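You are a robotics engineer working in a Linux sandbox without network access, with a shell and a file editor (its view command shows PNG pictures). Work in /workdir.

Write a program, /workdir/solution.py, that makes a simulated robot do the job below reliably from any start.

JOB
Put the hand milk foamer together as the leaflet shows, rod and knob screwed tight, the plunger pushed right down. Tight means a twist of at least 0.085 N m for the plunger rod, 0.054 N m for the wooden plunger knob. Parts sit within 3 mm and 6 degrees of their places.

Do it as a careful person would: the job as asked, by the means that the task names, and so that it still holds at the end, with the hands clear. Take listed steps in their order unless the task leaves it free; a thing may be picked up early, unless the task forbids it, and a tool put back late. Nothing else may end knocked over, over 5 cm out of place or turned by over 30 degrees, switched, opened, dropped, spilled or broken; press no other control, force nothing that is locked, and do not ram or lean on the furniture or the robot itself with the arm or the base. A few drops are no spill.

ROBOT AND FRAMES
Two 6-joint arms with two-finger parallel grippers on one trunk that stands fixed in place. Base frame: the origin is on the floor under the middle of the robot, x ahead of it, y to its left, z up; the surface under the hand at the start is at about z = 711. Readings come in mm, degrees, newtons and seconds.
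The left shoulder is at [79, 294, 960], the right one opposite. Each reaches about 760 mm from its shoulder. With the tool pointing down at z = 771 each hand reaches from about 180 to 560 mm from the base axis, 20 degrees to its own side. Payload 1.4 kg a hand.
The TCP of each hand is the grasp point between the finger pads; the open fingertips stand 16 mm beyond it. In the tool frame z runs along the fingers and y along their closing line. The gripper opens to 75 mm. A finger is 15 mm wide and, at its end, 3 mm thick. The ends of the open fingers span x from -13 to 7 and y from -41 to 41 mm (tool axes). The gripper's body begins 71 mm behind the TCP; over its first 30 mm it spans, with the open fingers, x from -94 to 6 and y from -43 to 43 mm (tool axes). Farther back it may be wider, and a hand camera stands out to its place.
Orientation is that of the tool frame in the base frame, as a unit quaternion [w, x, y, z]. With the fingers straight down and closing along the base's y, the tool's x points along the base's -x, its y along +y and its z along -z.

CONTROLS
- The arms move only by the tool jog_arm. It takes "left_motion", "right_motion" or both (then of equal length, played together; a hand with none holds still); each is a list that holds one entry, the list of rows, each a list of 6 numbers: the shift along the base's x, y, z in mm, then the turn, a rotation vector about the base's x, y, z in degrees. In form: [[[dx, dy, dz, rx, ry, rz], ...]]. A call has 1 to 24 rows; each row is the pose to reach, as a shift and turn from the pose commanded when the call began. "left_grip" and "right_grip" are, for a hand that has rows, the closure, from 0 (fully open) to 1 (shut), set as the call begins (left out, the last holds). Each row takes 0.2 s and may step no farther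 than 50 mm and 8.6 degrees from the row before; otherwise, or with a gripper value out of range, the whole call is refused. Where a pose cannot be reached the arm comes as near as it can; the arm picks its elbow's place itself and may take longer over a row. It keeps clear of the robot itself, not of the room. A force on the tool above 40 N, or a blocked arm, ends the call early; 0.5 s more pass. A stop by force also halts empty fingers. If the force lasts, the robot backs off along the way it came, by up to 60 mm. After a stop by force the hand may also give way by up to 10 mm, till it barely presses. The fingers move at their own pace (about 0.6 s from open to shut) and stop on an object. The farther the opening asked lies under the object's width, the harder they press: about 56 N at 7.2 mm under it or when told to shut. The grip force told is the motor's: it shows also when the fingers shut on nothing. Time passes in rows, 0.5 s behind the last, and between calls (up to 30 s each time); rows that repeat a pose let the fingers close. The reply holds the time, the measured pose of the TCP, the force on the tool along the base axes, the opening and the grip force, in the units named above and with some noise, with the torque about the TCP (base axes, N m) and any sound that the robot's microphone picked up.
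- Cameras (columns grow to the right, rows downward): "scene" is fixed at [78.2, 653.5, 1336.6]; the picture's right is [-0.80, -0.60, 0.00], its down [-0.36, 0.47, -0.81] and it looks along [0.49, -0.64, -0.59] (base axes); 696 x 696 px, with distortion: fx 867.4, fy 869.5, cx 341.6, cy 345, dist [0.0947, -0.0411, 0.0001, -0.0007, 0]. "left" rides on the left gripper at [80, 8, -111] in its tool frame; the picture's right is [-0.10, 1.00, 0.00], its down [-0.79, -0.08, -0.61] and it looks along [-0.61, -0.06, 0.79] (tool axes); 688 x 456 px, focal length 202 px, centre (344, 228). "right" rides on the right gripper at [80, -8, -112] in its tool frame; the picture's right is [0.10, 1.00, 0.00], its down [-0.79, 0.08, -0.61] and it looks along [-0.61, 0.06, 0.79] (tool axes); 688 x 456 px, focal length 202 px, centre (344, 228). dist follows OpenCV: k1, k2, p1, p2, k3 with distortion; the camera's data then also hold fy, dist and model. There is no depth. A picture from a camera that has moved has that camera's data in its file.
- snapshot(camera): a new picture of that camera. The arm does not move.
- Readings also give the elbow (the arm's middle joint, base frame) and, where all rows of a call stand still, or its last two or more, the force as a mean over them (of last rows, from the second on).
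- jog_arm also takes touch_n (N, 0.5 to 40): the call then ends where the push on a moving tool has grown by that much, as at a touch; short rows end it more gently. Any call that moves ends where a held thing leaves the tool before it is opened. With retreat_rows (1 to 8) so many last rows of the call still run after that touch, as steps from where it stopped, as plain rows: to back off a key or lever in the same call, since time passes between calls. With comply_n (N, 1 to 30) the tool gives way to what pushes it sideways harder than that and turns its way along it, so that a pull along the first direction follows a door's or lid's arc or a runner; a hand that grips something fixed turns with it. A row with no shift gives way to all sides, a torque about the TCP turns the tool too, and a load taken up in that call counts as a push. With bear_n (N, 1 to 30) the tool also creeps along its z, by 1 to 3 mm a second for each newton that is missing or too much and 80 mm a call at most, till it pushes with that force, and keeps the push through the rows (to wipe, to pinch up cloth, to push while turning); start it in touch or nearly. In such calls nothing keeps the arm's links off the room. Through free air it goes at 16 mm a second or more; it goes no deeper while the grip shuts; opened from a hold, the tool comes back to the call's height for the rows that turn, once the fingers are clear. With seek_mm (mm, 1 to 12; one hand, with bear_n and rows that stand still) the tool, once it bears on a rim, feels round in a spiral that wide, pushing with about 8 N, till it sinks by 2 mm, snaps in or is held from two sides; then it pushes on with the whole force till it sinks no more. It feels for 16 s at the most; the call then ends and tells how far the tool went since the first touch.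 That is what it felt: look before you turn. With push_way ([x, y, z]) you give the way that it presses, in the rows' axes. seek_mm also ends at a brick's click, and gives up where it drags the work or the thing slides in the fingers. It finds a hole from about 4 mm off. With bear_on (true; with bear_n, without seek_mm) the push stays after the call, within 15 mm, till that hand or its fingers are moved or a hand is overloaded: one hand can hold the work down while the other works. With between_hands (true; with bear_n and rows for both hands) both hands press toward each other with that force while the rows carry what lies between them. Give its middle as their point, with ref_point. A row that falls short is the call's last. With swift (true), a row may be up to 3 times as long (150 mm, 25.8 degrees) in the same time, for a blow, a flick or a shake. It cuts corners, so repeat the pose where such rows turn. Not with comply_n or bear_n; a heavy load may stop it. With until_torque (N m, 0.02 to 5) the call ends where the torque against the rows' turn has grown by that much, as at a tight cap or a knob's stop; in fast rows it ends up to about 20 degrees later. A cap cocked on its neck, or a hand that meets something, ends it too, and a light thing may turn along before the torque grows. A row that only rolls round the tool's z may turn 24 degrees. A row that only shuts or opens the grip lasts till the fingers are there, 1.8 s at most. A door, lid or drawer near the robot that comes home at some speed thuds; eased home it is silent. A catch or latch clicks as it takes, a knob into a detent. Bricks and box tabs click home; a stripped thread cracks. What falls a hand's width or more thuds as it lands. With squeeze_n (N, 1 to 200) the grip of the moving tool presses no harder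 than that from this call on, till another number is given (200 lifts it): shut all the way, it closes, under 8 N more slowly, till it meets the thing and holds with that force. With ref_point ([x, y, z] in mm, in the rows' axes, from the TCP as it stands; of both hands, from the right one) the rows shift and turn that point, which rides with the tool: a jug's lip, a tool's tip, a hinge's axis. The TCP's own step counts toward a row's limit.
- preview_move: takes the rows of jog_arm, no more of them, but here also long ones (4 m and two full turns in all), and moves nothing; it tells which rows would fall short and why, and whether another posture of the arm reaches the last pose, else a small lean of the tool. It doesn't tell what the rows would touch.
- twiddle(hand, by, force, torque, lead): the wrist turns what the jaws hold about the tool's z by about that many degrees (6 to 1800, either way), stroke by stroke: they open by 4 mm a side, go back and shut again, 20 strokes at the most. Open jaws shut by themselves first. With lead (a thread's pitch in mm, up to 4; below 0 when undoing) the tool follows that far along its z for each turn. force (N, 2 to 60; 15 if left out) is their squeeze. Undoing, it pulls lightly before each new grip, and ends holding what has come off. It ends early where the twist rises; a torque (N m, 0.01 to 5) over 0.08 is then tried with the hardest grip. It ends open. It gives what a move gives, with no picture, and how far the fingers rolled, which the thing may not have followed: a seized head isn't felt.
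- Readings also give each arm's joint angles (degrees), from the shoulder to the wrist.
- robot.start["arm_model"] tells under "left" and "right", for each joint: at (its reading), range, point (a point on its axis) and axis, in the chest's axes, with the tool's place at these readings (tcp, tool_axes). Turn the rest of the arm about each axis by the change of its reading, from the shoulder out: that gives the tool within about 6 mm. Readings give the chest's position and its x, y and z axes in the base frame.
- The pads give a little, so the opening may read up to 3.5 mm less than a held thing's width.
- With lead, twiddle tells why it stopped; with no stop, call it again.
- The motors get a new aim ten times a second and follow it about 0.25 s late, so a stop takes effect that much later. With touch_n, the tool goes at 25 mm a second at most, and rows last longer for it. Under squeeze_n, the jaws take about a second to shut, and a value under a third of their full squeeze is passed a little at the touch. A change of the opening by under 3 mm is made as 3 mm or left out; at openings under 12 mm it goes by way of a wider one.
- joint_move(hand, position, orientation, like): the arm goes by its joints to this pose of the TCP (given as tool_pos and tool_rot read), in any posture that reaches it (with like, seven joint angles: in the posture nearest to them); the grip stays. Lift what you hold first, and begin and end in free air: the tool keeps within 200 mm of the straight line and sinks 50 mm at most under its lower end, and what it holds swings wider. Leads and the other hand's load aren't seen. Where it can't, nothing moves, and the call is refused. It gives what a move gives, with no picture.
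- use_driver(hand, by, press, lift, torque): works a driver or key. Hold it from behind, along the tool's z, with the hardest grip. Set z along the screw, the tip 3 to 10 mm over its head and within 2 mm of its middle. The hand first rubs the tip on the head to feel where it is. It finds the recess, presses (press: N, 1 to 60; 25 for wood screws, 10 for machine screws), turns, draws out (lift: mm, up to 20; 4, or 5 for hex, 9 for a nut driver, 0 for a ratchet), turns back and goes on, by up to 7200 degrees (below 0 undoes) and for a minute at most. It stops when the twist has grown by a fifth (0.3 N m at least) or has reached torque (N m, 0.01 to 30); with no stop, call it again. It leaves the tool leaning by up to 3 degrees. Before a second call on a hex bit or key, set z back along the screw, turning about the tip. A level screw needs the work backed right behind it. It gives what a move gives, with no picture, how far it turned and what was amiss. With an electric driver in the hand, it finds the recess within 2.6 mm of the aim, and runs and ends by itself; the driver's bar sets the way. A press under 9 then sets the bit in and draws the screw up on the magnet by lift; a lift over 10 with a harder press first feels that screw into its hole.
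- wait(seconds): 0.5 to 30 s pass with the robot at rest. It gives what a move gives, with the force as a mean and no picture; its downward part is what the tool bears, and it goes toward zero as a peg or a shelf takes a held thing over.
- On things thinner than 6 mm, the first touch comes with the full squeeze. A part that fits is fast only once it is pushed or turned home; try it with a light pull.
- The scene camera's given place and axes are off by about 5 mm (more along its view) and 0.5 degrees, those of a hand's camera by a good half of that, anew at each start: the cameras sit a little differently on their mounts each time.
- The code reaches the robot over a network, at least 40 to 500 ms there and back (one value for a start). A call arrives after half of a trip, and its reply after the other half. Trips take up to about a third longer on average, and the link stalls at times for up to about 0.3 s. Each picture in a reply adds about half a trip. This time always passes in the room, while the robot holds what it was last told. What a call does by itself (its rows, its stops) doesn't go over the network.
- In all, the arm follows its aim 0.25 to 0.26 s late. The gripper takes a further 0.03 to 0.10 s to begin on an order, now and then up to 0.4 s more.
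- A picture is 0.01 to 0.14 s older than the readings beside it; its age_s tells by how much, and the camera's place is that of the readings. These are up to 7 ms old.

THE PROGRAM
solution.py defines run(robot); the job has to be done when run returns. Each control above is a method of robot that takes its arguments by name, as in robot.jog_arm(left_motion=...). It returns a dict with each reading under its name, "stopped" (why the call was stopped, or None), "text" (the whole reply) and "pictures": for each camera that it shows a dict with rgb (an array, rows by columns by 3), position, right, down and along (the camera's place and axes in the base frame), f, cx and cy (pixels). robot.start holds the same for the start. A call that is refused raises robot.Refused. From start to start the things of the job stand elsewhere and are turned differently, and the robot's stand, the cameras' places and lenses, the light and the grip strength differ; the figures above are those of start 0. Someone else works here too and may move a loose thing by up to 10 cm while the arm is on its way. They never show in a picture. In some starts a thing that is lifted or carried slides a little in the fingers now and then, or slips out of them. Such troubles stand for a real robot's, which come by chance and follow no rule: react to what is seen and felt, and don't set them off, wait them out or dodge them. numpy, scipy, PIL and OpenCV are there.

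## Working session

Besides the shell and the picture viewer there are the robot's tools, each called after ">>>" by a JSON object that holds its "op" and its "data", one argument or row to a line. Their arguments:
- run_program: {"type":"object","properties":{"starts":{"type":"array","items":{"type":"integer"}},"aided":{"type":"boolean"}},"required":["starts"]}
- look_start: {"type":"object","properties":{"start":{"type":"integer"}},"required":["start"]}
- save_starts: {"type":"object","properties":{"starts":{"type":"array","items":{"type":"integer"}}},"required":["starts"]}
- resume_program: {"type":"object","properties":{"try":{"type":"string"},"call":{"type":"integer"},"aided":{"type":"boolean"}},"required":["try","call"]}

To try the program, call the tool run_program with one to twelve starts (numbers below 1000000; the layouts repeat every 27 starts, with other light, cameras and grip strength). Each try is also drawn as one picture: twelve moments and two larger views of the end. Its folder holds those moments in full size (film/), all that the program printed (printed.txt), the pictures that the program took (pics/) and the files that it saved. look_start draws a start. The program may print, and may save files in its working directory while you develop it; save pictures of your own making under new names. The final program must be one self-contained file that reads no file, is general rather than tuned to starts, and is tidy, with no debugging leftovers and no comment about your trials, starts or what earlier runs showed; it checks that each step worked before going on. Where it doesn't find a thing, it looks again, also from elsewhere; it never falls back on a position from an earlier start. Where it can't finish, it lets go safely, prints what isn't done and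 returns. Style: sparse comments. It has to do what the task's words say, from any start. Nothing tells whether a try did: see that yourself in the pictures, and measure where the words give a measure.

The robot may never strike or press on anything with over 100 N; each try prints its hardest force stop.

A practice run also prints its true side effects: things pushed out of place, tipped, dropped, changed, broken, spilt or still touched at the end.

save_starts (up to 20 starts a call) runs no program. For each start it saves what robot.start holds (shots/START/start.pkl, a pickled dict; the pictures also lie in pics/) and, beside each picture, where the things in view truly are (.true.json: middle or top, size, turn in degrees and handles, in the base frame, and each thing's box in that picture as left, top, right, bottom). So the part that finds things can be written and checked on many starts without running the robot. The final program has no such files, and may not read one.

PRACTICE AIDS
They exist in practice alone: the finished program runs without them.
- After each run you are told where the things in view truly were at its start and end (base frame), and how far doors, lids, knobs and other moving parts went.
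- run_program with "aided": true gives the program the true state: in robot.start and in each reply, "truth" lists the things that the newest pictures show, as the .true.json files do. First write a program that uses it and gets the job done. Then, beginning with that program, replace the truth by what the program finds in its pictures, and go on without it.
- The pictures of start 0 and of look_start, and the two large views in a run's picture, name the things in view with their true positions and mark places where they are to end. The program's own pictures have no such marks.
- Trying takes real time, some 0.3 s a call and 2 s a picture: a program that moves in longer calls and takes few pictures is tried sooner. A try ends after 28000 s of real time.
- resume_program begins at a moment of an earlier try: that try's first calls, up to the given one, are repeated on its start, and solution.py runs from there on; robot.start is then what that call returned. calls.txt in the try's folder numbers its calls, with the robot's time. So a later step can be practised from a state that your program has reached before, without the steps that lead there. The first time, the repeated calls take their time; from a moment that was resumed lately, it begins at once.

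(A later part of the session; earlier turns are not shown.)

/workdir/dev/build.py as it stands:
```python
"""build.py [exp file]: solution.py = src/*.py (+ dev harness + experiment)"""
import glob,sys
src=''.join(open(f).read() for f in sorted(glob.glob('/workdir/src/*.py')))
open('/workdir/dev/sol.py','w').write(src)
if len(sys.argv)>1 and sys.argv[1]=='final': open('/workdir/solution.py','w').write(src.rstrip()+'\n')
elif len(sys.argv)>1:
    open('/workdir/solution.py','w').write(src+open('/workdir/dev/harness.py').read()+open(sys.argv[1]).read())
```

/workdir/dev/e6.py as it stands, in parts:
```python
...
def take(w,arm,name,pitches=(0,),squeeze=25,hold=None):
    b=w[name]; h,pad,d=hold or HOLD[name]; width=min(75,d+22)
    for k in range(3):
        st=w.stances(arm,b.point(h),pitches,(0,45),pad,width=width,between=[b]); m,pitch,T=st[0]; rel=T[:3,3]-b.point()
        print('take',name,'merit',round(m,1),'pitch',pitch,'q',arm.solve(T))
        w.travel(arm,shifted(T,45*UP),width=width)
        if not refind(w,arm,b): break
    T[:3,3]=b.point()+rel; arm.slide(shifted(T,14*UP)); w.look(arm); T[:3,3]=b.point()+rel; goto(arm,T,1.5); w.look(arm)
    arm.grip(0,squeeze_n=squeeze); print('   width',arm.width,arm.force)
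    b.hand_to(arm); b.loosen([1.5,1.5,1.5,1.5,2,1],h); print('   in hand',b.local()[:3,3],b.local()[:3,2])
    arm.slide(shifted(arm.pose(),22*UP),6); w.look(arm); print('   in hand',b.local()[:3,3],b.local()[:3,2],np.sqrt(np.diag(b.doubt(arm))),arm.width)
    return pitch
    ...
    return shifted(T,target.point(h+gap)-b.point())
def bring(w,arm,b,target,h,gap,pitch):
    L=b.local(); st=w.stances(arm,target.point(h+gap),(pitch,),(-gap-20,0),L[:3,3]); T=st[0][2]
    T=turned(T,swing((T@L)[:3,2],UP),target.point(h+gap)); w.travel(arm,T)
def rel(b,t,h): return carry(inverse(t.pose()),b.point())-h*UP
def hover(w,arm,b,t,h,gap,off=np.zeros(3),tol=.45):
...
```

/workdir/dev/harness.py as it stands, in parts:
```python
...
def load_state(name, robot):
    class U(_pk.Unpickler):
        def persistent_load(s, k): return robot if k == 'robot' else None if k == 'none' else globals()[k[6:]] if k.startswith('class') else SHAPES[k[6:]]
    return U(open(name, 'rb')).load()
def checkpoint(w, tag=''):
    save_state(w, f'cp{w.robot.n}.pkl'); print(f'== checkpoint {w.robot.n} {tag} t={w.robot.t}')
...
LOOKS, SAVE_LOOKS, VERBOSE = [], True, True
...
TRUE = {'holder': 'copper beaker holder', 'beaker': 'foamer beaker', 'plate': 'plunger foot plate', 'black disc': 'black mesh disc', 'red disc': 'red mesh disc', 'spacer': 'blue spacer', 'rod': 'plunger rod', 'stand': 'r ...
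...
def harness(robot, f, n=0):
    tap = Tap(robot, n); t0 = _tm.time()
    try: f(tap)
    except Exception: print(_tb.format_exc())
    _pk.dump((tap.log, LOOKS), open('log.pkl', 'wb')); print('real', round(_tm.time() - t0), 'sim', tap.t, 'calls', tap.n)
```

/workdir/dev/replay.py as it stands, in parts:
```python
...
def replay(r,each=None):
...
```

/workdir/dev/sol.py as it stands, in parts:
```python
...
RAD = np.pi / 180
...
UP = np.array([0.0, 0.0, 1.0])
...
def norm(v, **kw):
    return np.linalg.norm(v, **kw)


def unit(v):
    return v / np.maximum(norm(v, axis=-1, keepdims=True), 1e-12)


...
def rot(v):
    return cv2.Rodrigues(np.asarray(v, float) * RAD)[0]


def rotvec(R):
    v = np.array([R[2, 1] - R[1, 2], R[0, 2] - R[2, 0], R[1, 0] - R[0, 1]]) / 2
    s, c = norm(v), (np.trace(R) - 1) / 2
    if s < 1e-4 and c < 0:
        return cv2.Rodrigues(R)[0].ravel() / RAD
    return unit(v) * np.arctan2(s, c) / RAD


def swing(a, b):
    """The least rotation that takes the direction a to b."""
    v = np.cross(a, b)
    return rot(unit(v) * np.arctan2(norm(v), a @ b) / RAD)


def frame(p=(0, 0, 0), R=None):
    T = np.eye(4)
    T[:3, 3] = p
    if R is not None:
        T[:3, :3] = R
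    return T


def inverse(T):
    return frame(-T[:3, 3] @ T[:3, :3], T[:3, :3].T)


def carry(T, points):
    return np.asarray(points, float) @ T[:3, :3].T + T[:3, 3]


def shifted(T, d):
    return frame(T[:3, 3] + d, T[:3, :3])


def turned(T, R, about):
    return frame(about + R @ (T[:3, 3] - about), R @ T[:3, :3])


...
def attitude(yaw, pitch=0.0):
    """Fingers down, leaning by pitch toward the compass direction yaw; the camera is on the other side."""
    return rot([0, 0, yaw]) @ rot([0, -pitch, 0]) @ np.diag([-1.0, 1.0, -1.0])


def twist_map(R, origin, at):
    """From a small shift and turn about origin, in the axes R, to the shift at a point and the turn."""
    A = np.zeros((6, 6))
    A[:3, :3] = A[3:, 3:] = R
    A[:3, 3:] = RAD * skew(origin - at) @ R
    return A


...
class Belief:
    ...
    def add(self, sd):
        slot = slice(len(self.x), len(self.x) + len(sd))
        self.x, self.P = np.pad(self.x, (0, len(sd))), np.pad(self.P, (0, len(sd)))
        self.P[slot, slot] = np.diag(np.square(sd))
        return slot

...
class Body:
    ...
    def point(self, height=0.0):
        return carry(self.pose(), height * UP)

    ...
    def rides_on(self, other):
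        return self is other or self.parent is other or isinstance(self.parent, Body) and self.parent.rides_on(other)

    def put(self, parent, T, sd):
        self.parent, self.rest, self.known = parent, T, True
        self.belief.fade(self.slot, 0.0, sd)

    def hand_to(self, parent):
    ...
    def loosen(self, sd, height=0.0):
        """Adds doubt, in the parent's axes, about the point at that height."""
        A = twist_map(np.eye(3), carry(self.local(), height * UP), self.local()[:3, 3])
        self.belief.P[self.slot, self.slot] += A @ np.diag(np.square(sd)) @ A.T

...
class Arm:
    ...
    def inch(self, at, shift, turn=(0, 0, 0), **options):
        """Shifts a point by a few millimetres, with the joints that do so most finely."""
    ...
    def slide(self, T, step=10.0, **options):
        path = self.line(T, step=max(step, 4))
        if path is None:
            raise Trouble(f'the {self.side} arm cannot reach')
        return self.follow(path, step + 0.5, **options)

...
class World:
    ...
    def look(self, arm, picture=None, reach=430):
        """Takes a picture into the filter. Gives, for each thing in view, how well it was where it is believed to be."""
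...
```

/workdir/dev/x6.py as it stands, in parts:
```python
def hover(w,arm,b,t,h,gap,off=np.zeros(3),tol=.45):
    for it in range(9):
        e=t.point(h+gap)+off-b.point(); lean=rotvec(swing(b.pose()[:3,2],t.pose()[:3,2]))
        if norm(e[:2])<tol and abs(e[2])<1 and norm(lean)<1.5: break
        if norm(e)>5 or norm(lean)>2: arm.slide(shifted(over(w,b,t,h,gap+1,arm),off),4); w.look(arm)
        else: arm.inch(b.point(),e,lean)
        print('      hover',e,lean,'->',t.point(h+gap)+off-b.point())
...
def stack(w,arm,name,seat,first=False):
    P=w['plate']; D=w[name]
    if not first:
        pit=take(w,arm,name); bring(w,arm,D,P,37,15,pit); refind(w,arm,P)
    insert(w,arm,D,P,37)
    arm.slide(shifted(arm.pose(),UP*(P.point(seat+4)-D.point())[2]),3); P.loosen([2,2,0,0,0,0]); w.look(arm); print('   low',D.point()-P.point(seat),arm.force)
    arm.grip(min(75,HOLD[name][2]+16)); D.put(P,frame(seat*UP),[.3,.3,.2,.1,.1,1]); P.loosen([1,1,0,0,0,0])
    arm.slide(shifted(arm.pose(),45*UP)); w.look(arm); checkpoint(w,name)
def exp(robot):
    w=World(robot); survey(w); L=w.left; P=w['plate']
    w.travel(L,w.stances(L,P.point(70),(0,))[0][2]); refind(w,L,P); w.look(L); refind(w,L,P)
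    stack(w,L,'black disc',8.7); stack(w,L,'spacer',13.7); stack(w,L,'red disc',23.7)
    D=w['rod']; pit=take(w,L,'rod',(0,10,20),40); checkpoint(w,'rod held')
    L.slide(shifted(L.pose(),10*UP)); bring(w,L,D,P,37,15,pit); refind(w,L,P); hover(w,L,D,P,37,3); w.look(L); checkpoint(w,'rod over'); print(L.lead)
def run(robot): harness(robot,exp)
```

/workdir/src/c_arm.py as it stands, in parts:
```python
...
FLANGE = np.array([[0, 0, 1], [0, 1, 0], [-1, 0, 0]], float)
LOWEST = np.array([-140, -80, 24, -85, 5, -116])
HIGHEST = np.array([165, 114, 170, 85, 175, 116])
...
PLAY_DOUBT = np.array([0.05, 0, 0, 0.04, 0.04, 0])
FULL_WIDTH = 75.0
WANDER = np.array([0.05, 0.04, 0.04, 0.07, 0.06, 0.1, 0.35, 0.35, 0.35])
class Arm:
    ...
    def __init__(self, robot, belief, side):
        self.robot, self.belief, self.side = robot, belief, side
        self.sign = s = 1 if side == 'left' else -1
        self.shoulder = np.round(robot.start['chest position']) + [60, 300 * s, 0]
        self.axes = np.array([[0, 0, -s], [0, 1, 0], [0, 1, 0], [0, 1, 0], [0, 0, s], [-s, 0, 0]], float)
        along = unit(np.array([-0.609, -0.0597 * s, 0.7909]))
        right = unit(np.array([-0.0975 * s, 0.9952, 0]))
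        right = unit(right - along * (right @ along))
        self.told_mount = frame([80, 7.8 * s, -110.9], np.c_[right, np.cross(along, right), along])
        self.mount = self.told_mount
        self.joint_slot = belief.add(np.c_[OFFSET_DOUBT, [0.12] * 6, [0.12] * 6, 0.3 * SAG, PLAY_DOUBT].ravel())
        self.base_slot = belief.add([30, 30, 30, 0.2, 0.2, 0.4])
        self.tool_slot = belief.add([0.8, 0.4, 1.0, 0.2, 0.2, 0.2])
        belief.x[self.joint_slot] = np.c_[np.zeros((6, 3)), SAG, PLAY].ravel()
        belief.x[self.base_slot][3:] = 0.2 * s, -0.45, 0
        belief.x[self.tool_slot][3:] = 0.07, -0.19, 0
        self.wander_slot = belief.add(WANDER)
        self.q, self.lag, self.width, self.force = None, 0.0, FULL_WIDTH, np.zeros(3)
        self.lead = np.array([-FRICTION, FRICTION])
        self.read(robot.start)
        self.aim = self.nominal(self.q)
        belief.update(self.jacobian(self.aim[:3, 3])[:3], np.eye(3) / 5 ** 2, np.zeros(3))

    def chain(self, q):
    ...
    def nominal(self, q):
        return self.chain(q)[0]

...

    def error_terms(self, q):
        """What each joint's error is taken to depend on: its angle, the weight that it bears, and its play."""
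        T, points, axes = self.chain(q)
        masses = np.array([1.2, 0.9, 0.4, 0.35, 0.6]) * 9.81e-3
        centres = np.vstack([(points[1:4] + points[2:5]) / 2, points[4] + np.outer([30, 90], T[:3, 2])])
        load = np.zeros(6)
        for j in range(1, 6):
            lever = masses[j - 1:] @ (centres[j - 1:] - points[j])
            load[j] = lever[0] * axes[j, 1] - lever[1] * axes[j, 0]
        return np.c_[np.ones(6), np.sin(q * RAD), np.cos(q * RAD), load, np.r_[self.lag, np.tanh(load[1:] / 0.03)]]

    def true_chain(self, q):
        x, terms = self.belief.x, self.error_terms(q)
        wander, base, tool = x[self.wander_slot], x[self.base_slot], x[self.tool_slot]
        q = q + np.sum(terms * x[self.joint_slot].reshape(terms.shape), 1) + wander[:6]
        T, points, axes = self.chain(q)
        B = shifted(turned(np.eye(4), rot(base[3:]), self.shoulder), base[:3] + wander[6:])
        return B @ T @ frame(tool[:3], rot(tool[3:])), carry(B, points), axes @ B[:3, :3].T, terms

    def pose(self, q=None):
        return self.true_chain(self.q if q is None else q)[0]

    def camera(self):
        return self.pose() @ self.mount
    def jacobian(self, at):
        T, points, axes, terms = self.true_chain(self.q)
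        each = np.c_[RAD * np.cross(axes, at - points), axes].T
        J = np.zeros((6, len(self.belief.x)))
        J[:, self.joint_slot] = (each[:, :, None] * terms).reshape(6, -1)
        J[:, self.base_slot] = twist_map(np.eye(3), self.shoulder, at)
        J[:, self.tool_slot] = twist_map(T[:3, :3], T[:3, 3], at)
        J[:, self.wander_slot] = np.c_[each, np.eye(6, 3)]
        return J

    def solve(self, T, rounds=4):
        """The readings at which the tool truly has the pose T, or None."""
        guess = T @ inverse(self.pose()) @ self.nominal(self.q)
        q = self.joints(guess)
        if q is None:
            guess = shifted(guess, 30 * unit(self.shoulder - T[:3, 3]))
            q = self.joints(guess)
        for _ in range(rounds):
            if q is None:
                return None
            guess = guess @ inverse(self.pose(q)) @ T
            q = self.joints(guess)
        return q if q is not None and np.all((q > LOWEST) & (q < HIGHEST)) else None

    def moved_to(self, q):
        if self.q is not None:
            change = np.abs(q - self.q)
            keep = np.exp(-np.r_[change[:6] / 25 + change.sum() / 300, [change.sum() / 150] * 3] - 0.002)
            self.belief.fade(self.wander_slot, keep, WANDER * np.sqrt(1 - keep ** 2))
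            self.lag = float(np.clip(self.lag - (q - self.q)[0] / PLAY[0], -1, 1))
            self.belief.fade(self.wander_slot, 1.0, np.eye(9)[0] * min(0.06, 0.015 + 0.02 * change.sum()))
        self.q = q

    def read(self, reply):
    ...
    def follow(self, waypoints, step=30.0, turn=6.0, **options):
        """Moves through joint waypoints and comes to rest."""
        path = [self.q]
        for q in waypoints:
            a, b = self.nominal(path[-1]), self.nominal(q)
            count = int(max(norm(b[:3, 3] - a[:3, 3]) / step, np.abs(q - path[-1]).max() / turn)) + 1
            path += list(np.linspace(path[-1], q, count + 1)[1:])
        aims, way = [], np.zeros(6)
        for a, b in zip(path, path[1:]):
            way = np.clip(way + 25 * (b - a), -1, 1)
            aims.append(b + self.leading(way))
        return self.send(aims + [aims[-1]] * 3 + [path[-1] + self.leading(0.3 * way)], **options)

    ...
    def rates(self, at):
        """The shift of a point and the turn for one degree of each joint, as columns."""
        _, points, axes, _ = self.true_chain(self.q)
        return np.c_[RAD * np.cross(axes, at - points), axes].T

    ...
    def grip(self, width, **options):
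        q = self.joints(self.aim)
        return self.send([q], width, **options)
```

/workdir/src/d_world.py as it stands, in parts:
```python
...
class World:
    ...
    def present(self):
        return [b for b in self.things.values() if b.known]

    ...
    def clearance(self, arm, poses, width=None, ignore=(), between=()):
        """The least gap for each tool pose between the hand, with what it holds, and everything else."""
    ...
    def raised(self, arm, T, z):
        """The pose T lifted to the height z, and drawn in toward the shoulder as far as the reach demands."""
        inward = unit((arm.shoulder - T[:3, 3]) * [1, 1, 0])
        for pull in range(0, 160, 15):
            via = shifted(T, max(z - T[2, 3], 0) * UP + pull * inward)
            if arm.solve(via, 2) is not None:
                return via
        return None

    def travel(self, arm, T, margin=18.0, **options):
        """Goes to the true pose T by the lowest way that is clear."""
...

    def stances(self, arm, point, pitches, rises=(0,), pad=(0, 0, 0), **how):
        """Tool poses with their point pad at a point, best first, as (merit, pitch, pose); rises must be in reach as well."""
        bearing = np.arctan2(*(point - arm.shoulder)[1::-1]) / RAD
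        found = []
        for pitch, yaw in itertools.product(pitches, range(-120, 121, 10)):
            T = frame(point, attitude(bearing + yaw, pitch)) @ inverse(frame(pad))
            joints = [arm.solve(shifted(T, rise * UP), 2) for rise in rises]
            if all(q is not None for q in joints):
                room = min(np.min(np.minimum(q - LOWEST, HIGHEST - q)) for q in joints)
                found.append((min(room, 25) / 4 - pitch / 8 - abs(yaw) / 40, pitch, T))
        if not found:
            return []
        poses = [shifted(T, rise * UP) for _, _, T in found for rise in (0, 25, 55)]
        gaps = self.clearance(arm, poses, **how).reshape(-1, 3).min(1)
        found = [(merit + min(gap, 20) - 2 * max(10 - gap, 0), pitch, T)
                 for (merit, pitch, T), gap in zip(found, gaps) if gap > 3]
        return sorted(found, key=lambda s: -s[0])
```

```bash
cd /workdir; cat runs/017_start8/printed.txt | cut -c1-200
```

```text
80 t 82.6 q [18.08 38.11 80.31 62.1  88.01 -0.  ] err [ 0.24  0.61 -0.1 ] [-0.04  0.12  0.02] share 0.75
   t 85.7 q [18.08 38.13 80.24 62.12 88.01 -0.  ] err [ 0.15  0.24 -0.01] [0.01 0.14 0.01] share 0.76
60 t 88.4 q [18.09 48.69 60.59 70.8  88.   -0.  ] err [-1.91  0.27 -0.41] [ 0.07 -0.02  0.15] share 0.67
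   t 91.5 q [18.08 48.7  60.59 70.79 88.01 -0.  ] err [-1.83  0.72 -0.67] [-0.01  0.11  0.08] share 0.67
50 t 93.8 q [18.19 54.69 49.49 75.69 88.01  0.1 ] err [-4.16  1.1  -0.68] [0.11 0.14 0.02] share 0.70
   t 97.0 q [18.08 54.71 49.5  75.7  88.01 -0.  ] err [-4.11  1.23 -0.69] [0.06 0.11 0.14] share 0.71
45 t 99.5 q [18.12 57.79 44.97 77.96 87.99  0.  ] err [-6.09  1.49 -0.86] [0.19 0.15 0.11] share 0.69
   t 102.7 q [18.1  57.77 44.96 77.97 88.    0.  ] err [-5.93  2.17 -1.3 ] [0.05 0.14 0.03] share 0.68
   t 107.9 q [18.09 57.74 44.98 77.95 88.   -0.  ] err [-3.85  1.18 -4.69] [0.03 0.03 0.11] share 0.56
40 t 110.4 q [18.1  60.24 40.6  79.77 88.   -0.  ] err [-8.37  2.96 -1.71] [0.09 0.11 0.1 ] share 0.68
   t 113.6 q [18.1  60.2  40.57 79.76 88.   -0.  ] err [-8.56  3.22 -2.21] [-0.01 -0.02  0.07] share 0.67
   t 118.8 q [18.09 60.22 40.49 79.77 88.   -0.  ] err [-8.48  2.81 -1.82] [0.13 0.13 0.14] share 0.66
35 t 121.1 q [18.06 62.82 35.59 81.68 88.01 -0.  ] err [-9.67  3.48 -5.63] [0.16 0.   0.27] share 0.46
   t 124.5 q [18.06 62.82 35.59 81.68 88.01 -0.  ] err [-12.2    4.44  -3.37] [-0.11 -0.13  0.05] share 0.68
   t 129.8 q [18.06 62.83 35.53 81.72 88.01 -0.  ] err [-12.04   4.21  -3.06] [0.08 0.12 0.13] share 0.68
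30 t 132.0 q [18.12 65.73 28.23 84.52 87.99  0.  ] err [-19.48   7.11  -6.82] [0.15 0.38 0.14] share 0.70
   t 135.5 q [18.08 65.73 29.2  84.48 88.01 -0.  ] err [-19.11   6.93  -5.3 ] [0.06 0.08 0.13] share 0.68
   t 141.0 q [18.07 65.77 29.2  84.51 88.01 -0.  ] err [-19.31   7.08  -5.16] [0.07 0.07 0.14] share 0.67
  [84] STOP stopped in row 13 (left hand): the arm was blocked; the commanded pose is now the measured one
  [84] stops so far: 1 | stopped in row 13 (left hand): the arm was blocked; the commanded pose is now the measured one
80 t 145.6 q [18.07 37.08 82.68 61.79 88.01 -0.1 ] err [-34.94  14.38 -22.38] [2.09 5.74 0.14] share 0.68
  [86] stops so far: 1
   t 149.2 q [18.05 37.09 82.11 61.62 88.02 -0.11] err [ 0.41  1.36 -0.18] [-0.02  0.21  0.14] share 0.71
  [88] stops so far: 1
40 t 152.7 q [18.03 61.74 35.84 80.62 87.99  0.1 ] err [-5.97  2.4  -0.09] [-0.35 -0.75 -0.01] share 0.66
  [90] stops so far: 1
   t 155.9 q [18.02 61.7  36.67 80.65 87.99  0.1 ] err [-9.23  3.51 -2.23] [0.05 0.03 0.03] share 0.68
  [92] stops so far: 1
   t 161.4 q [18.02 61.7  36.69 80.69 87.99  0.1 ] err [-7.52  2.53 -6.33] [ 0.01 -0.11  0.26] share 0.50
  [94] stops so far: 1
80 t 165.3 q [18.02 37.89 79.6  61.9  87.99 -0.1 ] err [-4.97  3.18 -3.92] [0.36 1.13 0.23] share 0.77
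  [96] stops so far: 1
   t 168.4 q [17.99 37.9  79.6  61.9  88.   -0.1 ] err [ 0.04  1.04 -0.07] [0.02 0.11 0.2 ] share 0.77
real 122 sim 168.4 calls 97
```

```bash
cd /workdir; python3 - <<'E'
s=open('src/c_arm.py').read()
a=s.index("    def true_chain"); b=s.index("    def pose(self")
s=s[:a]+'''    def give(self, q):
        """How the joints stand off their readings for each millimetre by which the whole arm seems shifted."""
        T, points, axes = self.chain(q)
        J = np.c_[np.cross(axes, T[:3, 3] - points) / 1000, axes]
        return J @ np.linalg.inv(J.T @ J + DAMPING ** 2 * np.eye(6))[:, :3] / 1000 / RAD

    def bend(self, q):
        return self.give(q) @ self.belief.x[self.base_slot][:3]

    def true_chain(self, q):
        x, terms = self.belief.x, self.error_terms(q)
        wander, base, tool = x[self.wander_slot], x[self.base_slot], x[self.tool_slot]
        q = q + np.sum(terms * x[self.joint_slot].reshape(terms.shape), 1) + wander[:6] + self.bend(q)
        T, points, axes = self.chain(q)
        B = shifted(turned(np.eye(4), rot(base[3:6]), self.shoulder), base[6:] + wander[6:])
        return B @ T @ frame(tool[:3], rot(tool[3:])), carry(B, points), axes @ B[:3, :3].T, terms

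'''+s[b:]
s=s.replace("J[:, self.base_slot] = twist_map(np.eye(3), self.shoulder, at)","J[:, self.base_slot] = np.c_[each @ self.give(self.q), twist_map(np.eye(3), self.shoulder, at)[:, 3:], np.eye(6, 3)]")
s=s.replace("belief.add([30, 30, 30, 0.2, 0.2, 0.4])","belief.add([30, 30, 30, 0.2, 0.2, 0.4, 1.5, 1.5, 1.5])").replace("belief.x[self.base_slot][3:] = ","belief.x[self.base_slot][3:6] = ")
s=s.replace("FULL_WIDTH = 75.0","DAMPING = 0.01\nFULL_WIDTH = 75.0")
open('src/c_arm.py','w').write(s)
E
cat > dev/t1.py <<'E'
exec(open('/workdir/dev/replay.py').read())
w=load_state('runs/016_start8/cp44.pkl',None); a=w.left; x=w.belief.x; off=np.sum(a.error_terms(a.q)*x[a.joint_slot].reshape(6,5),1); s0=x[a.base_slot][:3].copy()
Q=np.array([[18.08,38.13,80.24,62.12,88,0],[18.08,48.7,60.59,70.79,88,0],[18.08,54.71,49.5,75.7,88,0],[18.1,57.77,44.96,77.97,88,0],[18.1,60.22,40.49,79.77,88,0],[18,61.7,36.67,80.65,88,0],[18.06,62.83,35.53,81.72,88,0],[18.07,65.77,29.2,84.51,88,0]])
E=np.array([[.15,.24,0],[-1.87,.5,-.55],[-4.13,1.15,-.7],[-6,1.8,-1.1],[-8.5,3,-1.9],[-9.23,3.51,-2.23],[-12.1,4.3,-3.2],[-19.2,7,-5.2]])
from scipy.optimize import least_squares
def res(p):
    global DAMPING; DAMPING=p[3]
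    return np.array([a.nominal(q+off+a.give(q)@p[:3])[:3,3]-a.nominal(q+off)[:3,3]-s0-e for q,e in zip(Q,E)]).ravel()
r=least_squares(res,np.r_[s0,.01],x_scale=[1,1,1,.001],loss='soft_l1'); print(s0,r.x[:3],r.x[3]); print(r.fun.reshape(-1,3)); print([a.give(q)@r.x[:3] for q in Q])
E
python3 dev/t1.py
```

```text
[-28.98   2.52   6.23] [-28.8    2.18   7.49] 0.010398396680921377
[[-1.05  0.09  0.14]
 [-0.41  0.31  0.33]
 [-0.03  0.32 -0.1 ]
 [ 0.39  0.18 -0.07]
 [ 0.89 -0.31  0.12]
 [-0.78  0.   -0.42]
 [ 0.97 -0.38  0.32]
 [-0.21 -0.16 -0.42]]
[array([ 0.92, -6.84,  9.64, -2.83, -0.01,  0.92]), array([ 0.84, -8.43, 13.35, -4.95, -0.  ,  0.84]), array([  0.81, -10.23,  17.22,  -7.02,   0.  ,   0.81]), array([  0.8 , -11.37,  19.68,  -8.33,  -0.01,   0.8 ]), array([  0.79, -12.81,  22.69,  -9.89,  -0.01,   0.79]), array([  0.77, -14.38,  25.89, -11.52,   0.01,   0.77]), array([  0.77, -14.99,  27.21, -12.22,  -0.  ,   0.77]), array([  0.77, -19.21,  35.85, -16.63,   0.01,   0.77])]
```

```bash
cd /workdir; cat > dev/t1.py <<'E'
exec(open('/workdir/dev/replay.py').read())
for r in sys.argv[1:]:
    LOOKS.clear(); w=replay(r)
    for a in w.arms:
        LL=[l for l in LOOKS if l['side']==a.side and len(l['seen'])>1][6:]; I=np.array([l['inn'] for l in LL]); n=norm(I,axis=1); x=w.belief.x
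        print(r,a.side,len(n),np.percentile(n,[50,90,100]),I.std(0),'base',x[a.base_slot],'off',x[a.joint_slot].reshape(6,5)[:,0],[(round(l['q'][2]),round(v,1)) for l,v in zip(LL,n) if l['q'][2]<50])
E
(python3 dev/t1.py 10:2 10:16 9 > /tmp/a.txt &  sleep 2; python3 dev/t1.py 10:10 10:19 > /tmp/b.txt; wait); cat /tmp/a.txt /tmp/b.txt | sed 's/np.float64//g'
```

```text
10:2 left 24 [0.56 0.91 1.06] [0.36 0.43 0.25] base [ 5.54 -1.61 -1.02 -0.17 -0.63 -0.39 -0.13 -0.76  0.04] off [0.58 0.2  0.   1.37 3.55 1.58] [(44, (0.9)), (44, (0.9)), (39, (0.3)), (47, (0.9)), (44, (0.6))]
10:2 right 24 [0.54 1.12 1.33] [0.36 0.54 0.29] base [ 6.07 -1.49 -0.55 -0.11 -0.97  0.17  0.37  0.11  0.04] off [0.23 0.31 0.32 1.09 1.17 2.16] []
10:16 left 24 [0.58 0.82 1.32] [0.34 0.38 0.28] base [-3.04  2.45 -0.12  0.28 -1.09 -0.03 -0.41  0.29 -0.24] off [ 0.09  0.27  0.04 -0.76  0.04  2.94] [(43, (1.3))]
10:16 right 23 [0.49 0.75 1.05] [0.37 0.32 0.19] base [-0.23 -1.52 -0.29 -0.21 -1.02 -0.15 -0.01 -0.04  0.08] off [-0.24  0.1   0.65 -0.81 -1.89 -1.9 ] []
9 left 24 [0.6  0.97 1.3 ] [0.46 0.4  0.24] base [-29.93   2.56   4.06   0.39  -0.53  -0.34   0.78   0.1   -0.03] off [ 0.61  0.17 -0.5  -6.56  1.66  0.42] []
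9 right 23 [0.41 1.03 1.27] [0.4  0.34 0.22] base [12.39 -0.85 -2.08 -0.01 -0.37  0.04  1.26  2.1   0.43] off [ 0.05 -0.15  0.05  3.09  0.3  -2.77] [(45, (0.3)), (28, (1.1))]
10:10 left 24 [0.56 1.06 1.68] [0.47 0.49 0.28] base [-6.82  2.78  2.66  0.17 -0.63  0.3  -0.22  0.34 -0.05] off [-0.44  0.15  0.35 -2.18 -2.54  0.42] [(32, (1.3))]
10:10 right 24 [0.49 0.93 1.03] [0.36 0.38 0.21] base [ 1.27  0.82  0.09 -0.19 -0.81  0.21  0.46  0.24  0.09] off [0.32 0.15 0.23 0.   1.67 0.25] [(43, (1.0))]
10:19 left 24 [0.51 0.83 0.91] [0.3  0.4  0.26] base [ 6.61 -1.2  -1.67  0.18 -0.78 -0.15 -0.26 -0.4   0.07] off [ 0.21  0.22  0.16  1.34  1.21 -1.22] [(45, (0.8)), (25, (0.7)), (32, (0.7)), (28, (0.1)), (25, (0.2)), (45, (0.5))]
10:19 right 24 [0.46 1.07 1.18] [0.26 0.45 0.29] base [ 5.32  0.7  -1.24 -0.2  -0.84  0.12  0.81  0.39  0.3 ] off [ 0.17  0.06  0.33  0.99  0.94 -0.93] [(31, (1.1))]
```

```bash
cd /workdir; python3 - <<'E'
s=open('src/c_arm.py').read()
a=s.index("    def error_terms"); b=s.index("    def pose(self")
s=s[:a]+'''    def error_terms(self, q):
        """What each joint's error depends on: its angle, its load and its play, and a seeming shift of the whole arm."""
        T, points, axes = self.chain(q)
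        centres = np.vstack([(points[1:4] + points[2:5]) / 2, points[4] + np.outer([30, 90], T[:3, 2])])
        lever = BORNE @ centres - BORNE.sum(1)[:, None] * points
        load = lever[:, 0] * axes[:, 1] - lever[:, 1] * axes[:, 0]
        terms = np.c_[np.ones(6), np.sin(q * RAD), np.cos(q * RAD), load, np.r_[self.lag, np.tanh(load[1:] / 0.03)]]
        J = np.c_[np.cross(axes, T[:3, 3] - points) / 1000, axes]
        return terms, J @ np.linalg.inv(J.T @ J + DAMPING ** 2 * np.eye(6))[:, :3] / 1000 / RAD

    def bend(self, q):
        """The part of the joints' errors that grows as the elbow straightens; it follows the posture only slowly."""
        return self.error_terms(q)[1] @ self.belief.x[self.base_slot][:3]

    def true_chain(self, q):
        x, (terms, give) = self.belief.x, self.error_terms(q)
        wander, base, tool = x[self.wander_slot], x[self.base_slot], x[self.tool_slot]
        q = q + np.sum(terms * x[self.joint_slot].reshape(terms.shape), 1) + wander[:6] + give @ base[:3]
        T, points, axes = self.chain(q)
        B = shifted(turned(np.eye(4), rot(base[3:6]), self.shoulder), base[6:] + wander[6:])
        return B @ T @ frame(tool[:3], rot(tool[3:])), carry(B, points), axes @ B[:3, :3].T

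'''+s[b:]
s=s.replace("""        T, points, axes, terms = self.true_chain(self.q)
""","""        (T, points, axes), (terms, give) = self.true_chain(self.q), self.error_terms(self.q)
""").replace("each @ self.give(self.q)","each @ give").replace("_, points, axes, _ = self.true_chain","_, points, axes = self.true_chain")
s=s.replace("DAMPING = 0.01\n","BORNE = np.triu(np.ones((6, 5)), -1) * [1.2, 0.9, 0.4, 0.35, 0.6] * 9.81e-3\nDAMPING = 0.01\nSTRAIGHT = 13.8\n")
s=s.replace("LOWEST = np.array([-140, -80, 24,","LOWEST = np.array([-140, -80, 30,")
a=s.index("    def solve(self"); b=s.index("    def moved_to")
s=s[:a]+'''    def solve(self, T, within=0.05):
        """The readings at which the tool truly has the pose T, or None."""
        guess = T @ inverse(self.pose()) @ self.nominal(self.q)
        if self.joints(guess) is None:
            guess = shifted(guess, 45 * unit(self.shoulder - T[:3, 3]))
        for _ in range(10):
            q = self.joints(guess)
            if q is None or np.any((q < LOWEST - 10) | (q > HIGHEST + 10)):
                return None
            error = inverse(self.pose(q)) @ T
            if norm(error[:3, 3]) + 3 * norm(rotvec(error[:3, :3])) < within:
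                sound = np.all((q > LOWEST) & (q < HIGHEST)) and abs(self.bend(q)[2]) < 0.55 * (q[2] - STRAIGHT)
                return q if sound else None
            guess = guess @ error
        return None

'''+s[b:]
s=s.replace("""            count = int(max(norm(b[:3, 3] - a[:3, 3]) / step, np.abs(q - path[-1]).max() / turn)) + 1
""","""            count = int(max(norm(b[:3, 3] - a[:3, 3]) / step, np.abs(q - path[-1]).max() / turn,
                            np.abs(self.bend(q) - self.bend(path[-1])).max() / 0.5)) + 1
""")
open('src/c_arm.py','w').write(s)
s=open('src/d_world.py').read()
s=s.replace("arm.solve(via, 2)","arm.solve(via, 1)")
a=s.index("    def stances")
s=s[:a]+'''    def stances(self, arm, point, grip, rises, **how):
        """The pose grip (relative to an upright frame at point) turned to each way that is in reach and clear over
        the range of rises, as (merit, pose), best first."""
        ahead = np.arctan2(*(point - arm.shoulder)[1::-1]) / RAD + np.arctan2(*grip[:2, 1]) / RAD
        found = []
        for yaw in range(-120, 121, 10):
            T = frame(point, rot([0, 0, ahead + yaw])) @ grip
            joints = [arm.solve(shifted(T, rise * UP), 1) for rise in rises]
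            if all(q is not None for q in joints):
                room = min(np.min(np.minimum(q - LOWEST, HIGHEST - q)) for q in joints)
                found.append((min(room, 25) / 3 - abs(yaw) / 40, T))
        if not found:
            return []
        heights = np.linspace(rises[0], rises[-1], 2 + int((rises[-1] - rises[0]) / 20))
        gaps = self.clearance(arm, [shifted(T, h * UP) for _, T in found for h in heights], **how)
        found = [(merit + min(gap, 20) / 2 - 2 * max(10 - gap, 0), T)
                 for (merit, T), gap in zip(found, gaps.reshape(len(found), -1).min(1)) if gap > 3]
        return sorted(found, key=lambda s: -s[0])


'''
open('src/d_world.py','w').write(s)
s=open('dev/x_common.py').read()
s=s.replace("st=w.stances(arm,b.point(h),pitches,(0,45),pad,width=width,between=[b]); m,pitch,T=st[0]","m,pitch,T=max([(m-p/8,p,T) for p in pitches for m,T in w.stances(arm,b.point(),frame(h*UP,attitude(0,p))@inverse(frame(pad)),(0,45),width=width,between=[b])],key=lambda s:s[0])")
a=s.index("def bring"); b=s.index("def rel(")
s=s[:a]+'''def upright(arm,b):
    return shifted(turned(arm.pose(),swing(b.pose()[:3,2],UP),b.point()),-b.point())
def bring(w,arm,b,target,h,gap,low):
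    st=w.stances(arm,target.point(h+gap),upright(arm,b),(low-h-gap,0),ignore=[x for x in w.present() if x.rides_on(target)],width=min(75,arm.width+16)); print('bring',st[0][0],arm.solve(st[0][1])); w.travel(arm,st[0][1])
'''+s[b:]
open('dev/x_common.py','w').write(s)
s=open('dev/x6.py').read()
s=s.replace("pit=take(w,arm,name); bring(w,arm,D,P,37,15,pit)","pit=take(w,arm,name,(0,15,30)); bring(w,arm,D,P,37,15,seat+4)").replace("bring(w,L,D,P,37,15,pit)","bring(w,L,D,P,37,15,28)").replace("w.stances(L,P.point(70),(0,))[0][2]","w.stances(L,P.point(70),frame(R=attitude(0)),(0,))[0][1]")
s=s.replace("D=w['rod']; pit=take(w,L,'rod',(0,10,20),40)","D=w['rod']; pit=take(w,L,'rod',(0,10,20,30),40)").replace("D.put(P,frame(seat*UP),[.3,.3,.2,.1,.1,1])","D.put(P,frame(seat*UP),[.4,.4,.6,.1,.1,1])")
open('dev/x6.py','w').write(s)
E
cat dev/x_common.py dev/x6.py > dev/e6.py; python3 dev/t1.py 10:19;  python3 dev/build.py dev/e6.py
```

```text
10:19 left 24 [0.51 0.83 0.91] [0.3  0.4  0.26] base [ 6.61 -1.2  -1.67  0.18 -0.78 -0.15 -0.26 -0.4   0.07] off [ 0.21  0.22  0.16  1.34  1.21 -1.22] [(45, np.float64(0.8)), (25, np.float64(0.7)), (32, np.float64(0.7)), (28, np.float64(0.1)), (25, np.float64(0.2)), (45, np.float64(0.5))]
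10:19 right 24 [0.46 1.07 1.18] [0.26 0.45 0.29] base [ 5.32  0.7  -1.24 -0.2  -0.84  0.12  0.81  0.39  0.3 ] off [ 0.17  0.06  0.33  0.99  0.94 -0.93] [(31, np.float64(1.1))]
```

>>> {"op": "run_program", "data": {
  "starts": [8],
  "aided": true
}}

```text
start 8: the program ran to its end; ended at 200 s after 118 calls; force stops 0; side effects: hf rod is still touched; picture: runs/018_start8/film.png
truly, at the start (base frame, mm): copper beaker holder middle [520.0, 152.0, 758.0], turned -153.0 degrees; foamer beaker middle [501.0, 298.0, 768.0], turned -171.0 degrees; plunger foot plate middle [407.0, 156.0, 729.0], turned -41.0 degrees; black mesh disc middle [383.0, 54.0, 735.0], turned -80.0 degrees; blue spacer middle [469.0, 58.0, 716.0], turned 48.0 degrees; red mesh disc middle [400.0, -37.0, 735.0], turned -80.0 degrees; copper foamer lid middle [391.0, 293.0, 724.0], turned 114.0 degrees; plunger rod middle [475.0, -7.0, 783.0], turned -82.0 degrees; wooden plunger knob middle [386.0, -133.0, 723.0], turned 153.0 degrees; disc rest middle [391.0, 9.0, 726.0], turned -80.0 degrees; pebble middle [524.0, -142.0, 798.0], turned 42.0 degrees; pebble middle [538.0, -100.0, 797.0], turned -4.0 degrees; bamboo plant middle [580.0, -137.0, 1018.0], turned -80.0 degrees; rod stand middle [475.0, -7.0, 722.0], turned -82.0 degrees; pebble middle [538.0, -160.0, 797.0], turned -70.0 degrees; pebble middle [560.0, -93.0, 798.0], turned -12.0 degrees
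truly, at the end (base frame, mm): copper beaker holder middle [520.0, 152.0, 758.0], turned -153.0 degrees; foamer beaker middle [501.0, 298.0, 768.0], turned -171.0 degrees; plunger foot plate middle [403.0, 158.0, 729.0], turned -42.0 degrees; black mesh disc middle [404.0, 157.0, 722.0], turned 63.0 degrees; blue spacer middle [403.0, 158.0, 730.0], turned 9.0 degrees; red mesh disc middle [403.0, 158.0, 737.0], turned -27.0 degrees; copper foamer lid middle [391.0, 293.0, 724.0], turned 114.0 degrees; plunger rod middle [405.0, 157.0, 818.0], turned -59.0 degrees; wooden plunger knob middle [386.0, -133.0, 723.0], turned 153.0 degrees; disc rest middle [391.0, 9.0, 726.0], turned -80.0 degrees; rod stand middle [471.0, -5.0, 722.0], turned -83.0 degrees; pebble middle [538.0, -100.0, 797.0], turned -4.0 degrees; leaflet middle [704.0, 138.0, 844.0], turned -90.0 degrees; pebble middle [560.0, -93.0, 798.0], turned -12.0 degrees; pebble middle [582.0, -100.0, 798.0], turned -73.0 degrees; bamboo plant middle [580.0, -137.0, 1018.0], turned -80.0 degrees
stand:1.00 knob:1.00 handl:0.87 space:0.82 beake:0.71
  look[89] l lid:0.81 red d:0.99 black:0.97 plate:0.75 holde:0.62 stand:1.00 knob:1.00 handl:0.71 space:1.00 beake:0.72
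      hover [  2.4    1.94 -11.98] [-0.12 -0.38 -0.  ] -> [ 1.66  1.08 -0.43]
      hover [ 1.66  1.08 -0.43] [ 0.05 -0.15 -0.  ] -> [-0.09  0.63  1.45]
      hover [-0.09  0.63  1.45] [-0.15  0.24  0.  ] -> [0.04 0.15 0.42]
  look[92] l lid:0.81 black:0.97 red d:0.99 plate:0.87 holde:0.62 stand:1.00 knob:1.00 handl:0.76 space:1.00 beake:0.68
  look[94] l lid:0.77 red d:1.00 holde:0.81 stand:1.00 knob:1.00 handl:0.68 black:0.98 plate:0.77 beake:0.72
   peck 0 hit [0.05 0.19 1.92] after [ 0.07 -0.09 -2.25] F [ 0.5 -0.5 -0.3]
  look[96] l red d:0.98 lid:0.81 holde:0.69 stand:1.00 knob:1.00 handl:0.65 rod:0.48 black:0.99 plate:0.80 beake:0.68
   low [-1.19  0.5   2.96] [-0.4  1.2 -0.1]
  look[99] l lid:0.85 holde:0.61 stand:1.00 knob:1.00 handl:0.79 black:0.88 plate:0.83 red d:0.93 beake:0.66
== checkpoint 99 red disc t=167.7
take rod merit 14.3 pitch 30 q [ 33.05  49.11  71.58  36.27  81.65 -11.11]
  look[101] l stand:0.93 knob:0.97 rod:0.60
  look[103] l holde:0.83 stand:0.90 knob:0.97 rod:0.57
   goto [  0.08  -0.26 -15.69] -> [ 0.44  0.45 -0.17]
  look[105] l holde:0.87 stand:0.84 knob:0.95 rod:0.51
   width 4.8 [ 0.31 -0.06  0.07]
   in hand [54.79  1.32 98.74] [-0.5  -0.01 -0.87]
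  look[108] l holde:0.83 stand:0.17 knob:0.97 rod:0.81
   in hand [54.69 -0.01 98.12] [-0.5   0.   -0.87] [0.5  0.6  0.94 0.52 0.44 2.27] 5.0
== checkpoint 108 rod held t=182.2
bring 18.333333333333336 [ 20.19  15.78 114.6   26.41  87.18  -1.5 ]
  look[111] l lid:1.00 holde:0.67 black:0.88 plate:0.67 red d:0.98 stand:0.25 knob:1.00 handl:0.76 rod:0.68 beake:0.61
  look[113] l lid:1.00 black:0.91 plate:0.81 holde:0.76 red d:0.96 stand:0.25 knob:1.00 handl:0.66 rod:0.85 beake:0.72
      hover [  2.43   1.25 -10.86] [-0.02 -0.59 -0.  ] -> [ 3.29 -1.76  1.48]
      hover [ 3.29 -1.76  1.48] [-0.39 -0.86 -0.  ] -> [ 3.38 -1.24  0.87]
      hover [ 3.38 -1.24  0.87] [-0.27 -0.83 -0.  ] -> [ 1.52 -0.97  0.61]
      hover [ 1.52 -0.97  0.61] [-0.24 -0.53 -0.  ] -> [ 0.98 -0.24  0.37]
      hover [ 0.98 -0.24  0.37] [-0.1  -0.42 -0.  ] -> [ 0.29  0.2  -0.5 ]
  look[118] l lid:0.87 black:0.93 plate:0.76 holde:0.68 red d:0.97 stand:0.22 knob:1.00 handl:0.68 rod:0.90 beake:0.62
== checkpoint 118 rod over t=200.1
[[-0.23 -0.87 -0.32 -0.45 -0.22 -0.36]
 [ 0.23  0.72  0.32  0.23  0.36  0.25]]
real 329 sim 200.1 calls 118
```

```bash
cd /workdir; grep -v "look\[" runs/018_start8/printed.txt | cut -c1-160
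```

```text
calib 0.9166666666666666 [ 4.22  0.11 -1.97]
calib 0.9333333333333333 [ 5.   -1.81 -5.14]
take black disc merit 12.7 pitch 0 q [ 37.8   57.27  74.84  54.56  87.87 -38.82]
   goto [  0.14  -1.13 -13.24] -> [ 1.67 -2.56  3.26]
   goto [ 1.67 -2.56  3.26] -> [ 0.27 -0.5   2.58]
   goto [ 0.27 -0.5   2.58] -> [ 0.5  -0.76  1.85]
   width 51.2 [ 0.2  -0.17 -0.19]
   in hand [-2.98  0.23 11.05] [ 0. -0. -1.]
   in hand [-3.24  0.01 11.39] [ 0.  0. -1.] [0.11 0.36 0.51 0.36 0.33 2.24] 51.2
bring 13.86713894420061 [14.61 42.74 95.81 48.24 87.49 82.64]
      hover [  2.98   1.76 -12.31] [ 0.16 -0.54 -0.  ] -> [ 2.32 -0.48  1.95]
      hover [ 2.32 -0.48  1.95] [ 0.08 -0.71 -0.  ] -> [ 0.75 -0.39  1.27]
      hover [ 0.75 -0.39  1.27] [ 0.01 -0.31 -0.  ] -> [ 0.08  0.17 -0.12]
   peck 0 hit [-0.21 -0.1   2.2 ] after [-0.97 -0.03 -6.26] F [ 0.1  0.9 -0.3]
   low [-1.59 -2.99  6.71] [-0.9  0.   3.2]
== checkpoint 44 black disc t=77.4
take spacer merit 14.0 pitch 15 q [28.66 63.28 66.45 43.54 95.2  27.89]
refind spacer [539.  73. 711.]
take spacer merit 13.0 pitch 30 q [ 27.27  66.76  62.07  34.5  107.79  38.37]
   goto [  1.27  -0.46 -13.23] -> [-0.84  0.59 -4.14]
   goto [-0.84  0.59 -4.14] -> [-0.93  0.18 -3.38]
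   goto [-0.93  0.18 -3.38] -> [-1.01  0.26 -3.21]
   width 17.0 [-1.37  1.11  1.1 ]
   in hand [ 3.28  0.63 18.48] [-0.5   0.   -0.86]
   in hand [ 3.29  0.04 18.62] [-0.51  0.   -0.86] [1.25 0.36 0.64 1.23 1.29 2.3 ] 17.0
bring 18.333333333333336 [ 20.15  27.67 124.29   4.3   87.34  -1.5 ]
      hover [  3.38  -0.66 -10.7 ] [-0.28 -1.08 -0.  ] -> [ 2.58 -1.29  2.  ]
      hover [ 2.58 -1.29  2.  ] [-0.28 -0.77 -0.  ] -> [ 0.74 -0.27 -0.44]
      hover [ 0.74 -0.27 -0.44] [-0.05 -0.29 -0.  ] -> [ 1.3  -0.78  1.87]
      hover [ 1.3  -0.78  1.87] [-0.22 -0.49 -0.  ] -> [-0.86  0.98 -1.28]
      hover [-0.86  0.98 -1.28] [0.05 0.14 0.  ] -> [0.19 0.17 0.28]
   peck 0 hit [0.05 0.36 1.65] after [-0.18  0.37 -4.57] F [0.7 0.5 0.2]
   low [-1.34  0.63  2.65] [-0.9  0.1  0. ]
== checkpoint 75 spacer t=129.9
take red disc merit 11.1 pitch 15 q [ 41.59  61.34  65.77  46.5   80.05 -31.64]
   goto [  0.39   0.11 -13.96] -> [ 1.6  -1.65  1.74]
   goto [ 1.6  -1.65  1.74] -> [ 0.11 -0.26  1.15]
   width 51.0 [ 0.15 -0.01 -0.4 ]
   in hand [-1.91  0.49 11.43] [-0.26  0.   -0.97]
   in hand [-1.89 -0.07 11.2 ] [-0.26  0.   -0.96] [0.14 0.49 0.42 0.28 0.23 2.24] 51.0
bring 18.333333333333336 [ 20.53  37.07 105.47  28.91  87.77  -1.4 ]
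      hover [  2.4    1.94 -11.98] [-0.12 -0.38 -0.  ] -> [ 1.66  1.08 -0.43]
      hover [ 1.66  1.08 -0.43] [ 0.05 -0.15 -0.  ] -> [-0.09  0.63  1.45]
      hover [-0.09  0.63  1.45] [-0.15  0.24  0.  ] -> [0.04 0.15 0.42]
   peck 0 hit [0.05 0.19 1.92] after [ 0.07 -0.09 -2.25] F [ 0.5 -0.5 -0.3]
   low [-1.19  0.5   2.96] [-0.4  1.2 -0.1]
== checkpoint 99 red disc t=167.7
take rod merit 14.3 pitch 30 q [ 33.05  49.11  71.58  36.27  81.65 -11.11]
   goto [  0.08  -0.26 -15.69] -> [ 0.44  0.45 -0.17]
   width 4.8 [ 0.31 -0.06  0.07]
   in hand [54.79  1.32 98.74] [-0.5  -0.01 -0.87]
   in hand [54.69 -0.01 98.12] [-0.5   0.   -0.87] [0.5  0.6  0.94 0.52 0.44 2.27] 5.0
== checkpoint 108 rod held t=182.2
bring 18.333333333333336 [ 20.19  15.78 114.6   26.41  87.18  -1.5 ]
      hover [  2.43   1.25 -10.86] [-0.02 -0.59 -0.  ] -> [ 3.29 -1.76  1.48]
      hover [ 3.29 -1.76  1.48] [-0.39 -0.86 -0.  ] -> [ 3.38 -1.24  0.87]
      hover [ 3.38 -1.24  0.87] [-0.27 -0.83 -0.  ] -> [ 1.52 -0.97  0.61]
      hover [ 1.52 -0.97  0.61] [-0.24 -0.53 -0.  ] -> [ 0.98 -0.24  0.37]
      hover [ 0.98 -0.24  0.37] [-0.1  -0.42 -0.  ] -> [ 0.29  0.2  -0.5 ]
== checkpoint 118 rod over t=200.1
[[-0.23 -0.87 -0.32 -0.45 -0.22 -0.36]
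 [ 0.23  0.72  0.32  0.23  0.36  0.25]]
real 329 sim 200.1 calls 118
```

```bash
cd /workdir; cat > dev/x8.py <<'E'
exec(open('/workdir/dev/x6.py').read().split('def exp')[0])
def tr(w,*names):
    return ' | '.join(f"{n} {w.robot.truth[TRUE[n]]['centre']} {w.robot.truth[TRUE[n]]['yaw']:.0f} {w.robot.truth[TRUE[n]]['foot_top_z']}" for n in names)
def exp(robot):
    global VERBOSE; VERBOSE=False
    w=load_state('/workdir/runs/018_start8/cp118.pkl',robot); L=w.left; P=w['plate']; D=w['rod']; w['stand'].loosen([4,4,0,0,0,0])
    hover(w,L,D,P,37,2); w.look(L)
    for k in range(4):
        L.inch(D.point(),-UP*4,learn=False); P.loosen([1,1,0,0,0,0]); D.loosen([.2,.2,.2,.5,.5,0],112); w.look(L); print(D.point()-P.point(37),L.force,tr(w,'rod','plate'))
    checkpoint(w,'rod on')
    L.grip(9); w.look(L); print(tr(w,'rod','plate')); L.grip(30); D.hand_to(None); D.loosen([1,1,1,3,3,0]); w.look(L); print(D.point()-P.point(37),D.pose()[:3,2],tr(w,'rod','plate'))
    L.slide(shifted(L.pose(),40*UP)); w.look(L);  print(D.point()-P.point(37),D.pose()[:3,2],tr(w,'rod','plate')); checkpoint(w,'rod free')
    print(robot.truth['plunger rod'])
def run(robot): harness(robot,exp,118)
E
cat dev/x_common.py dev/x8.py > dev/e8.py; python3 dev/build.py dev/e8.py
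```

```text
(no output)
```

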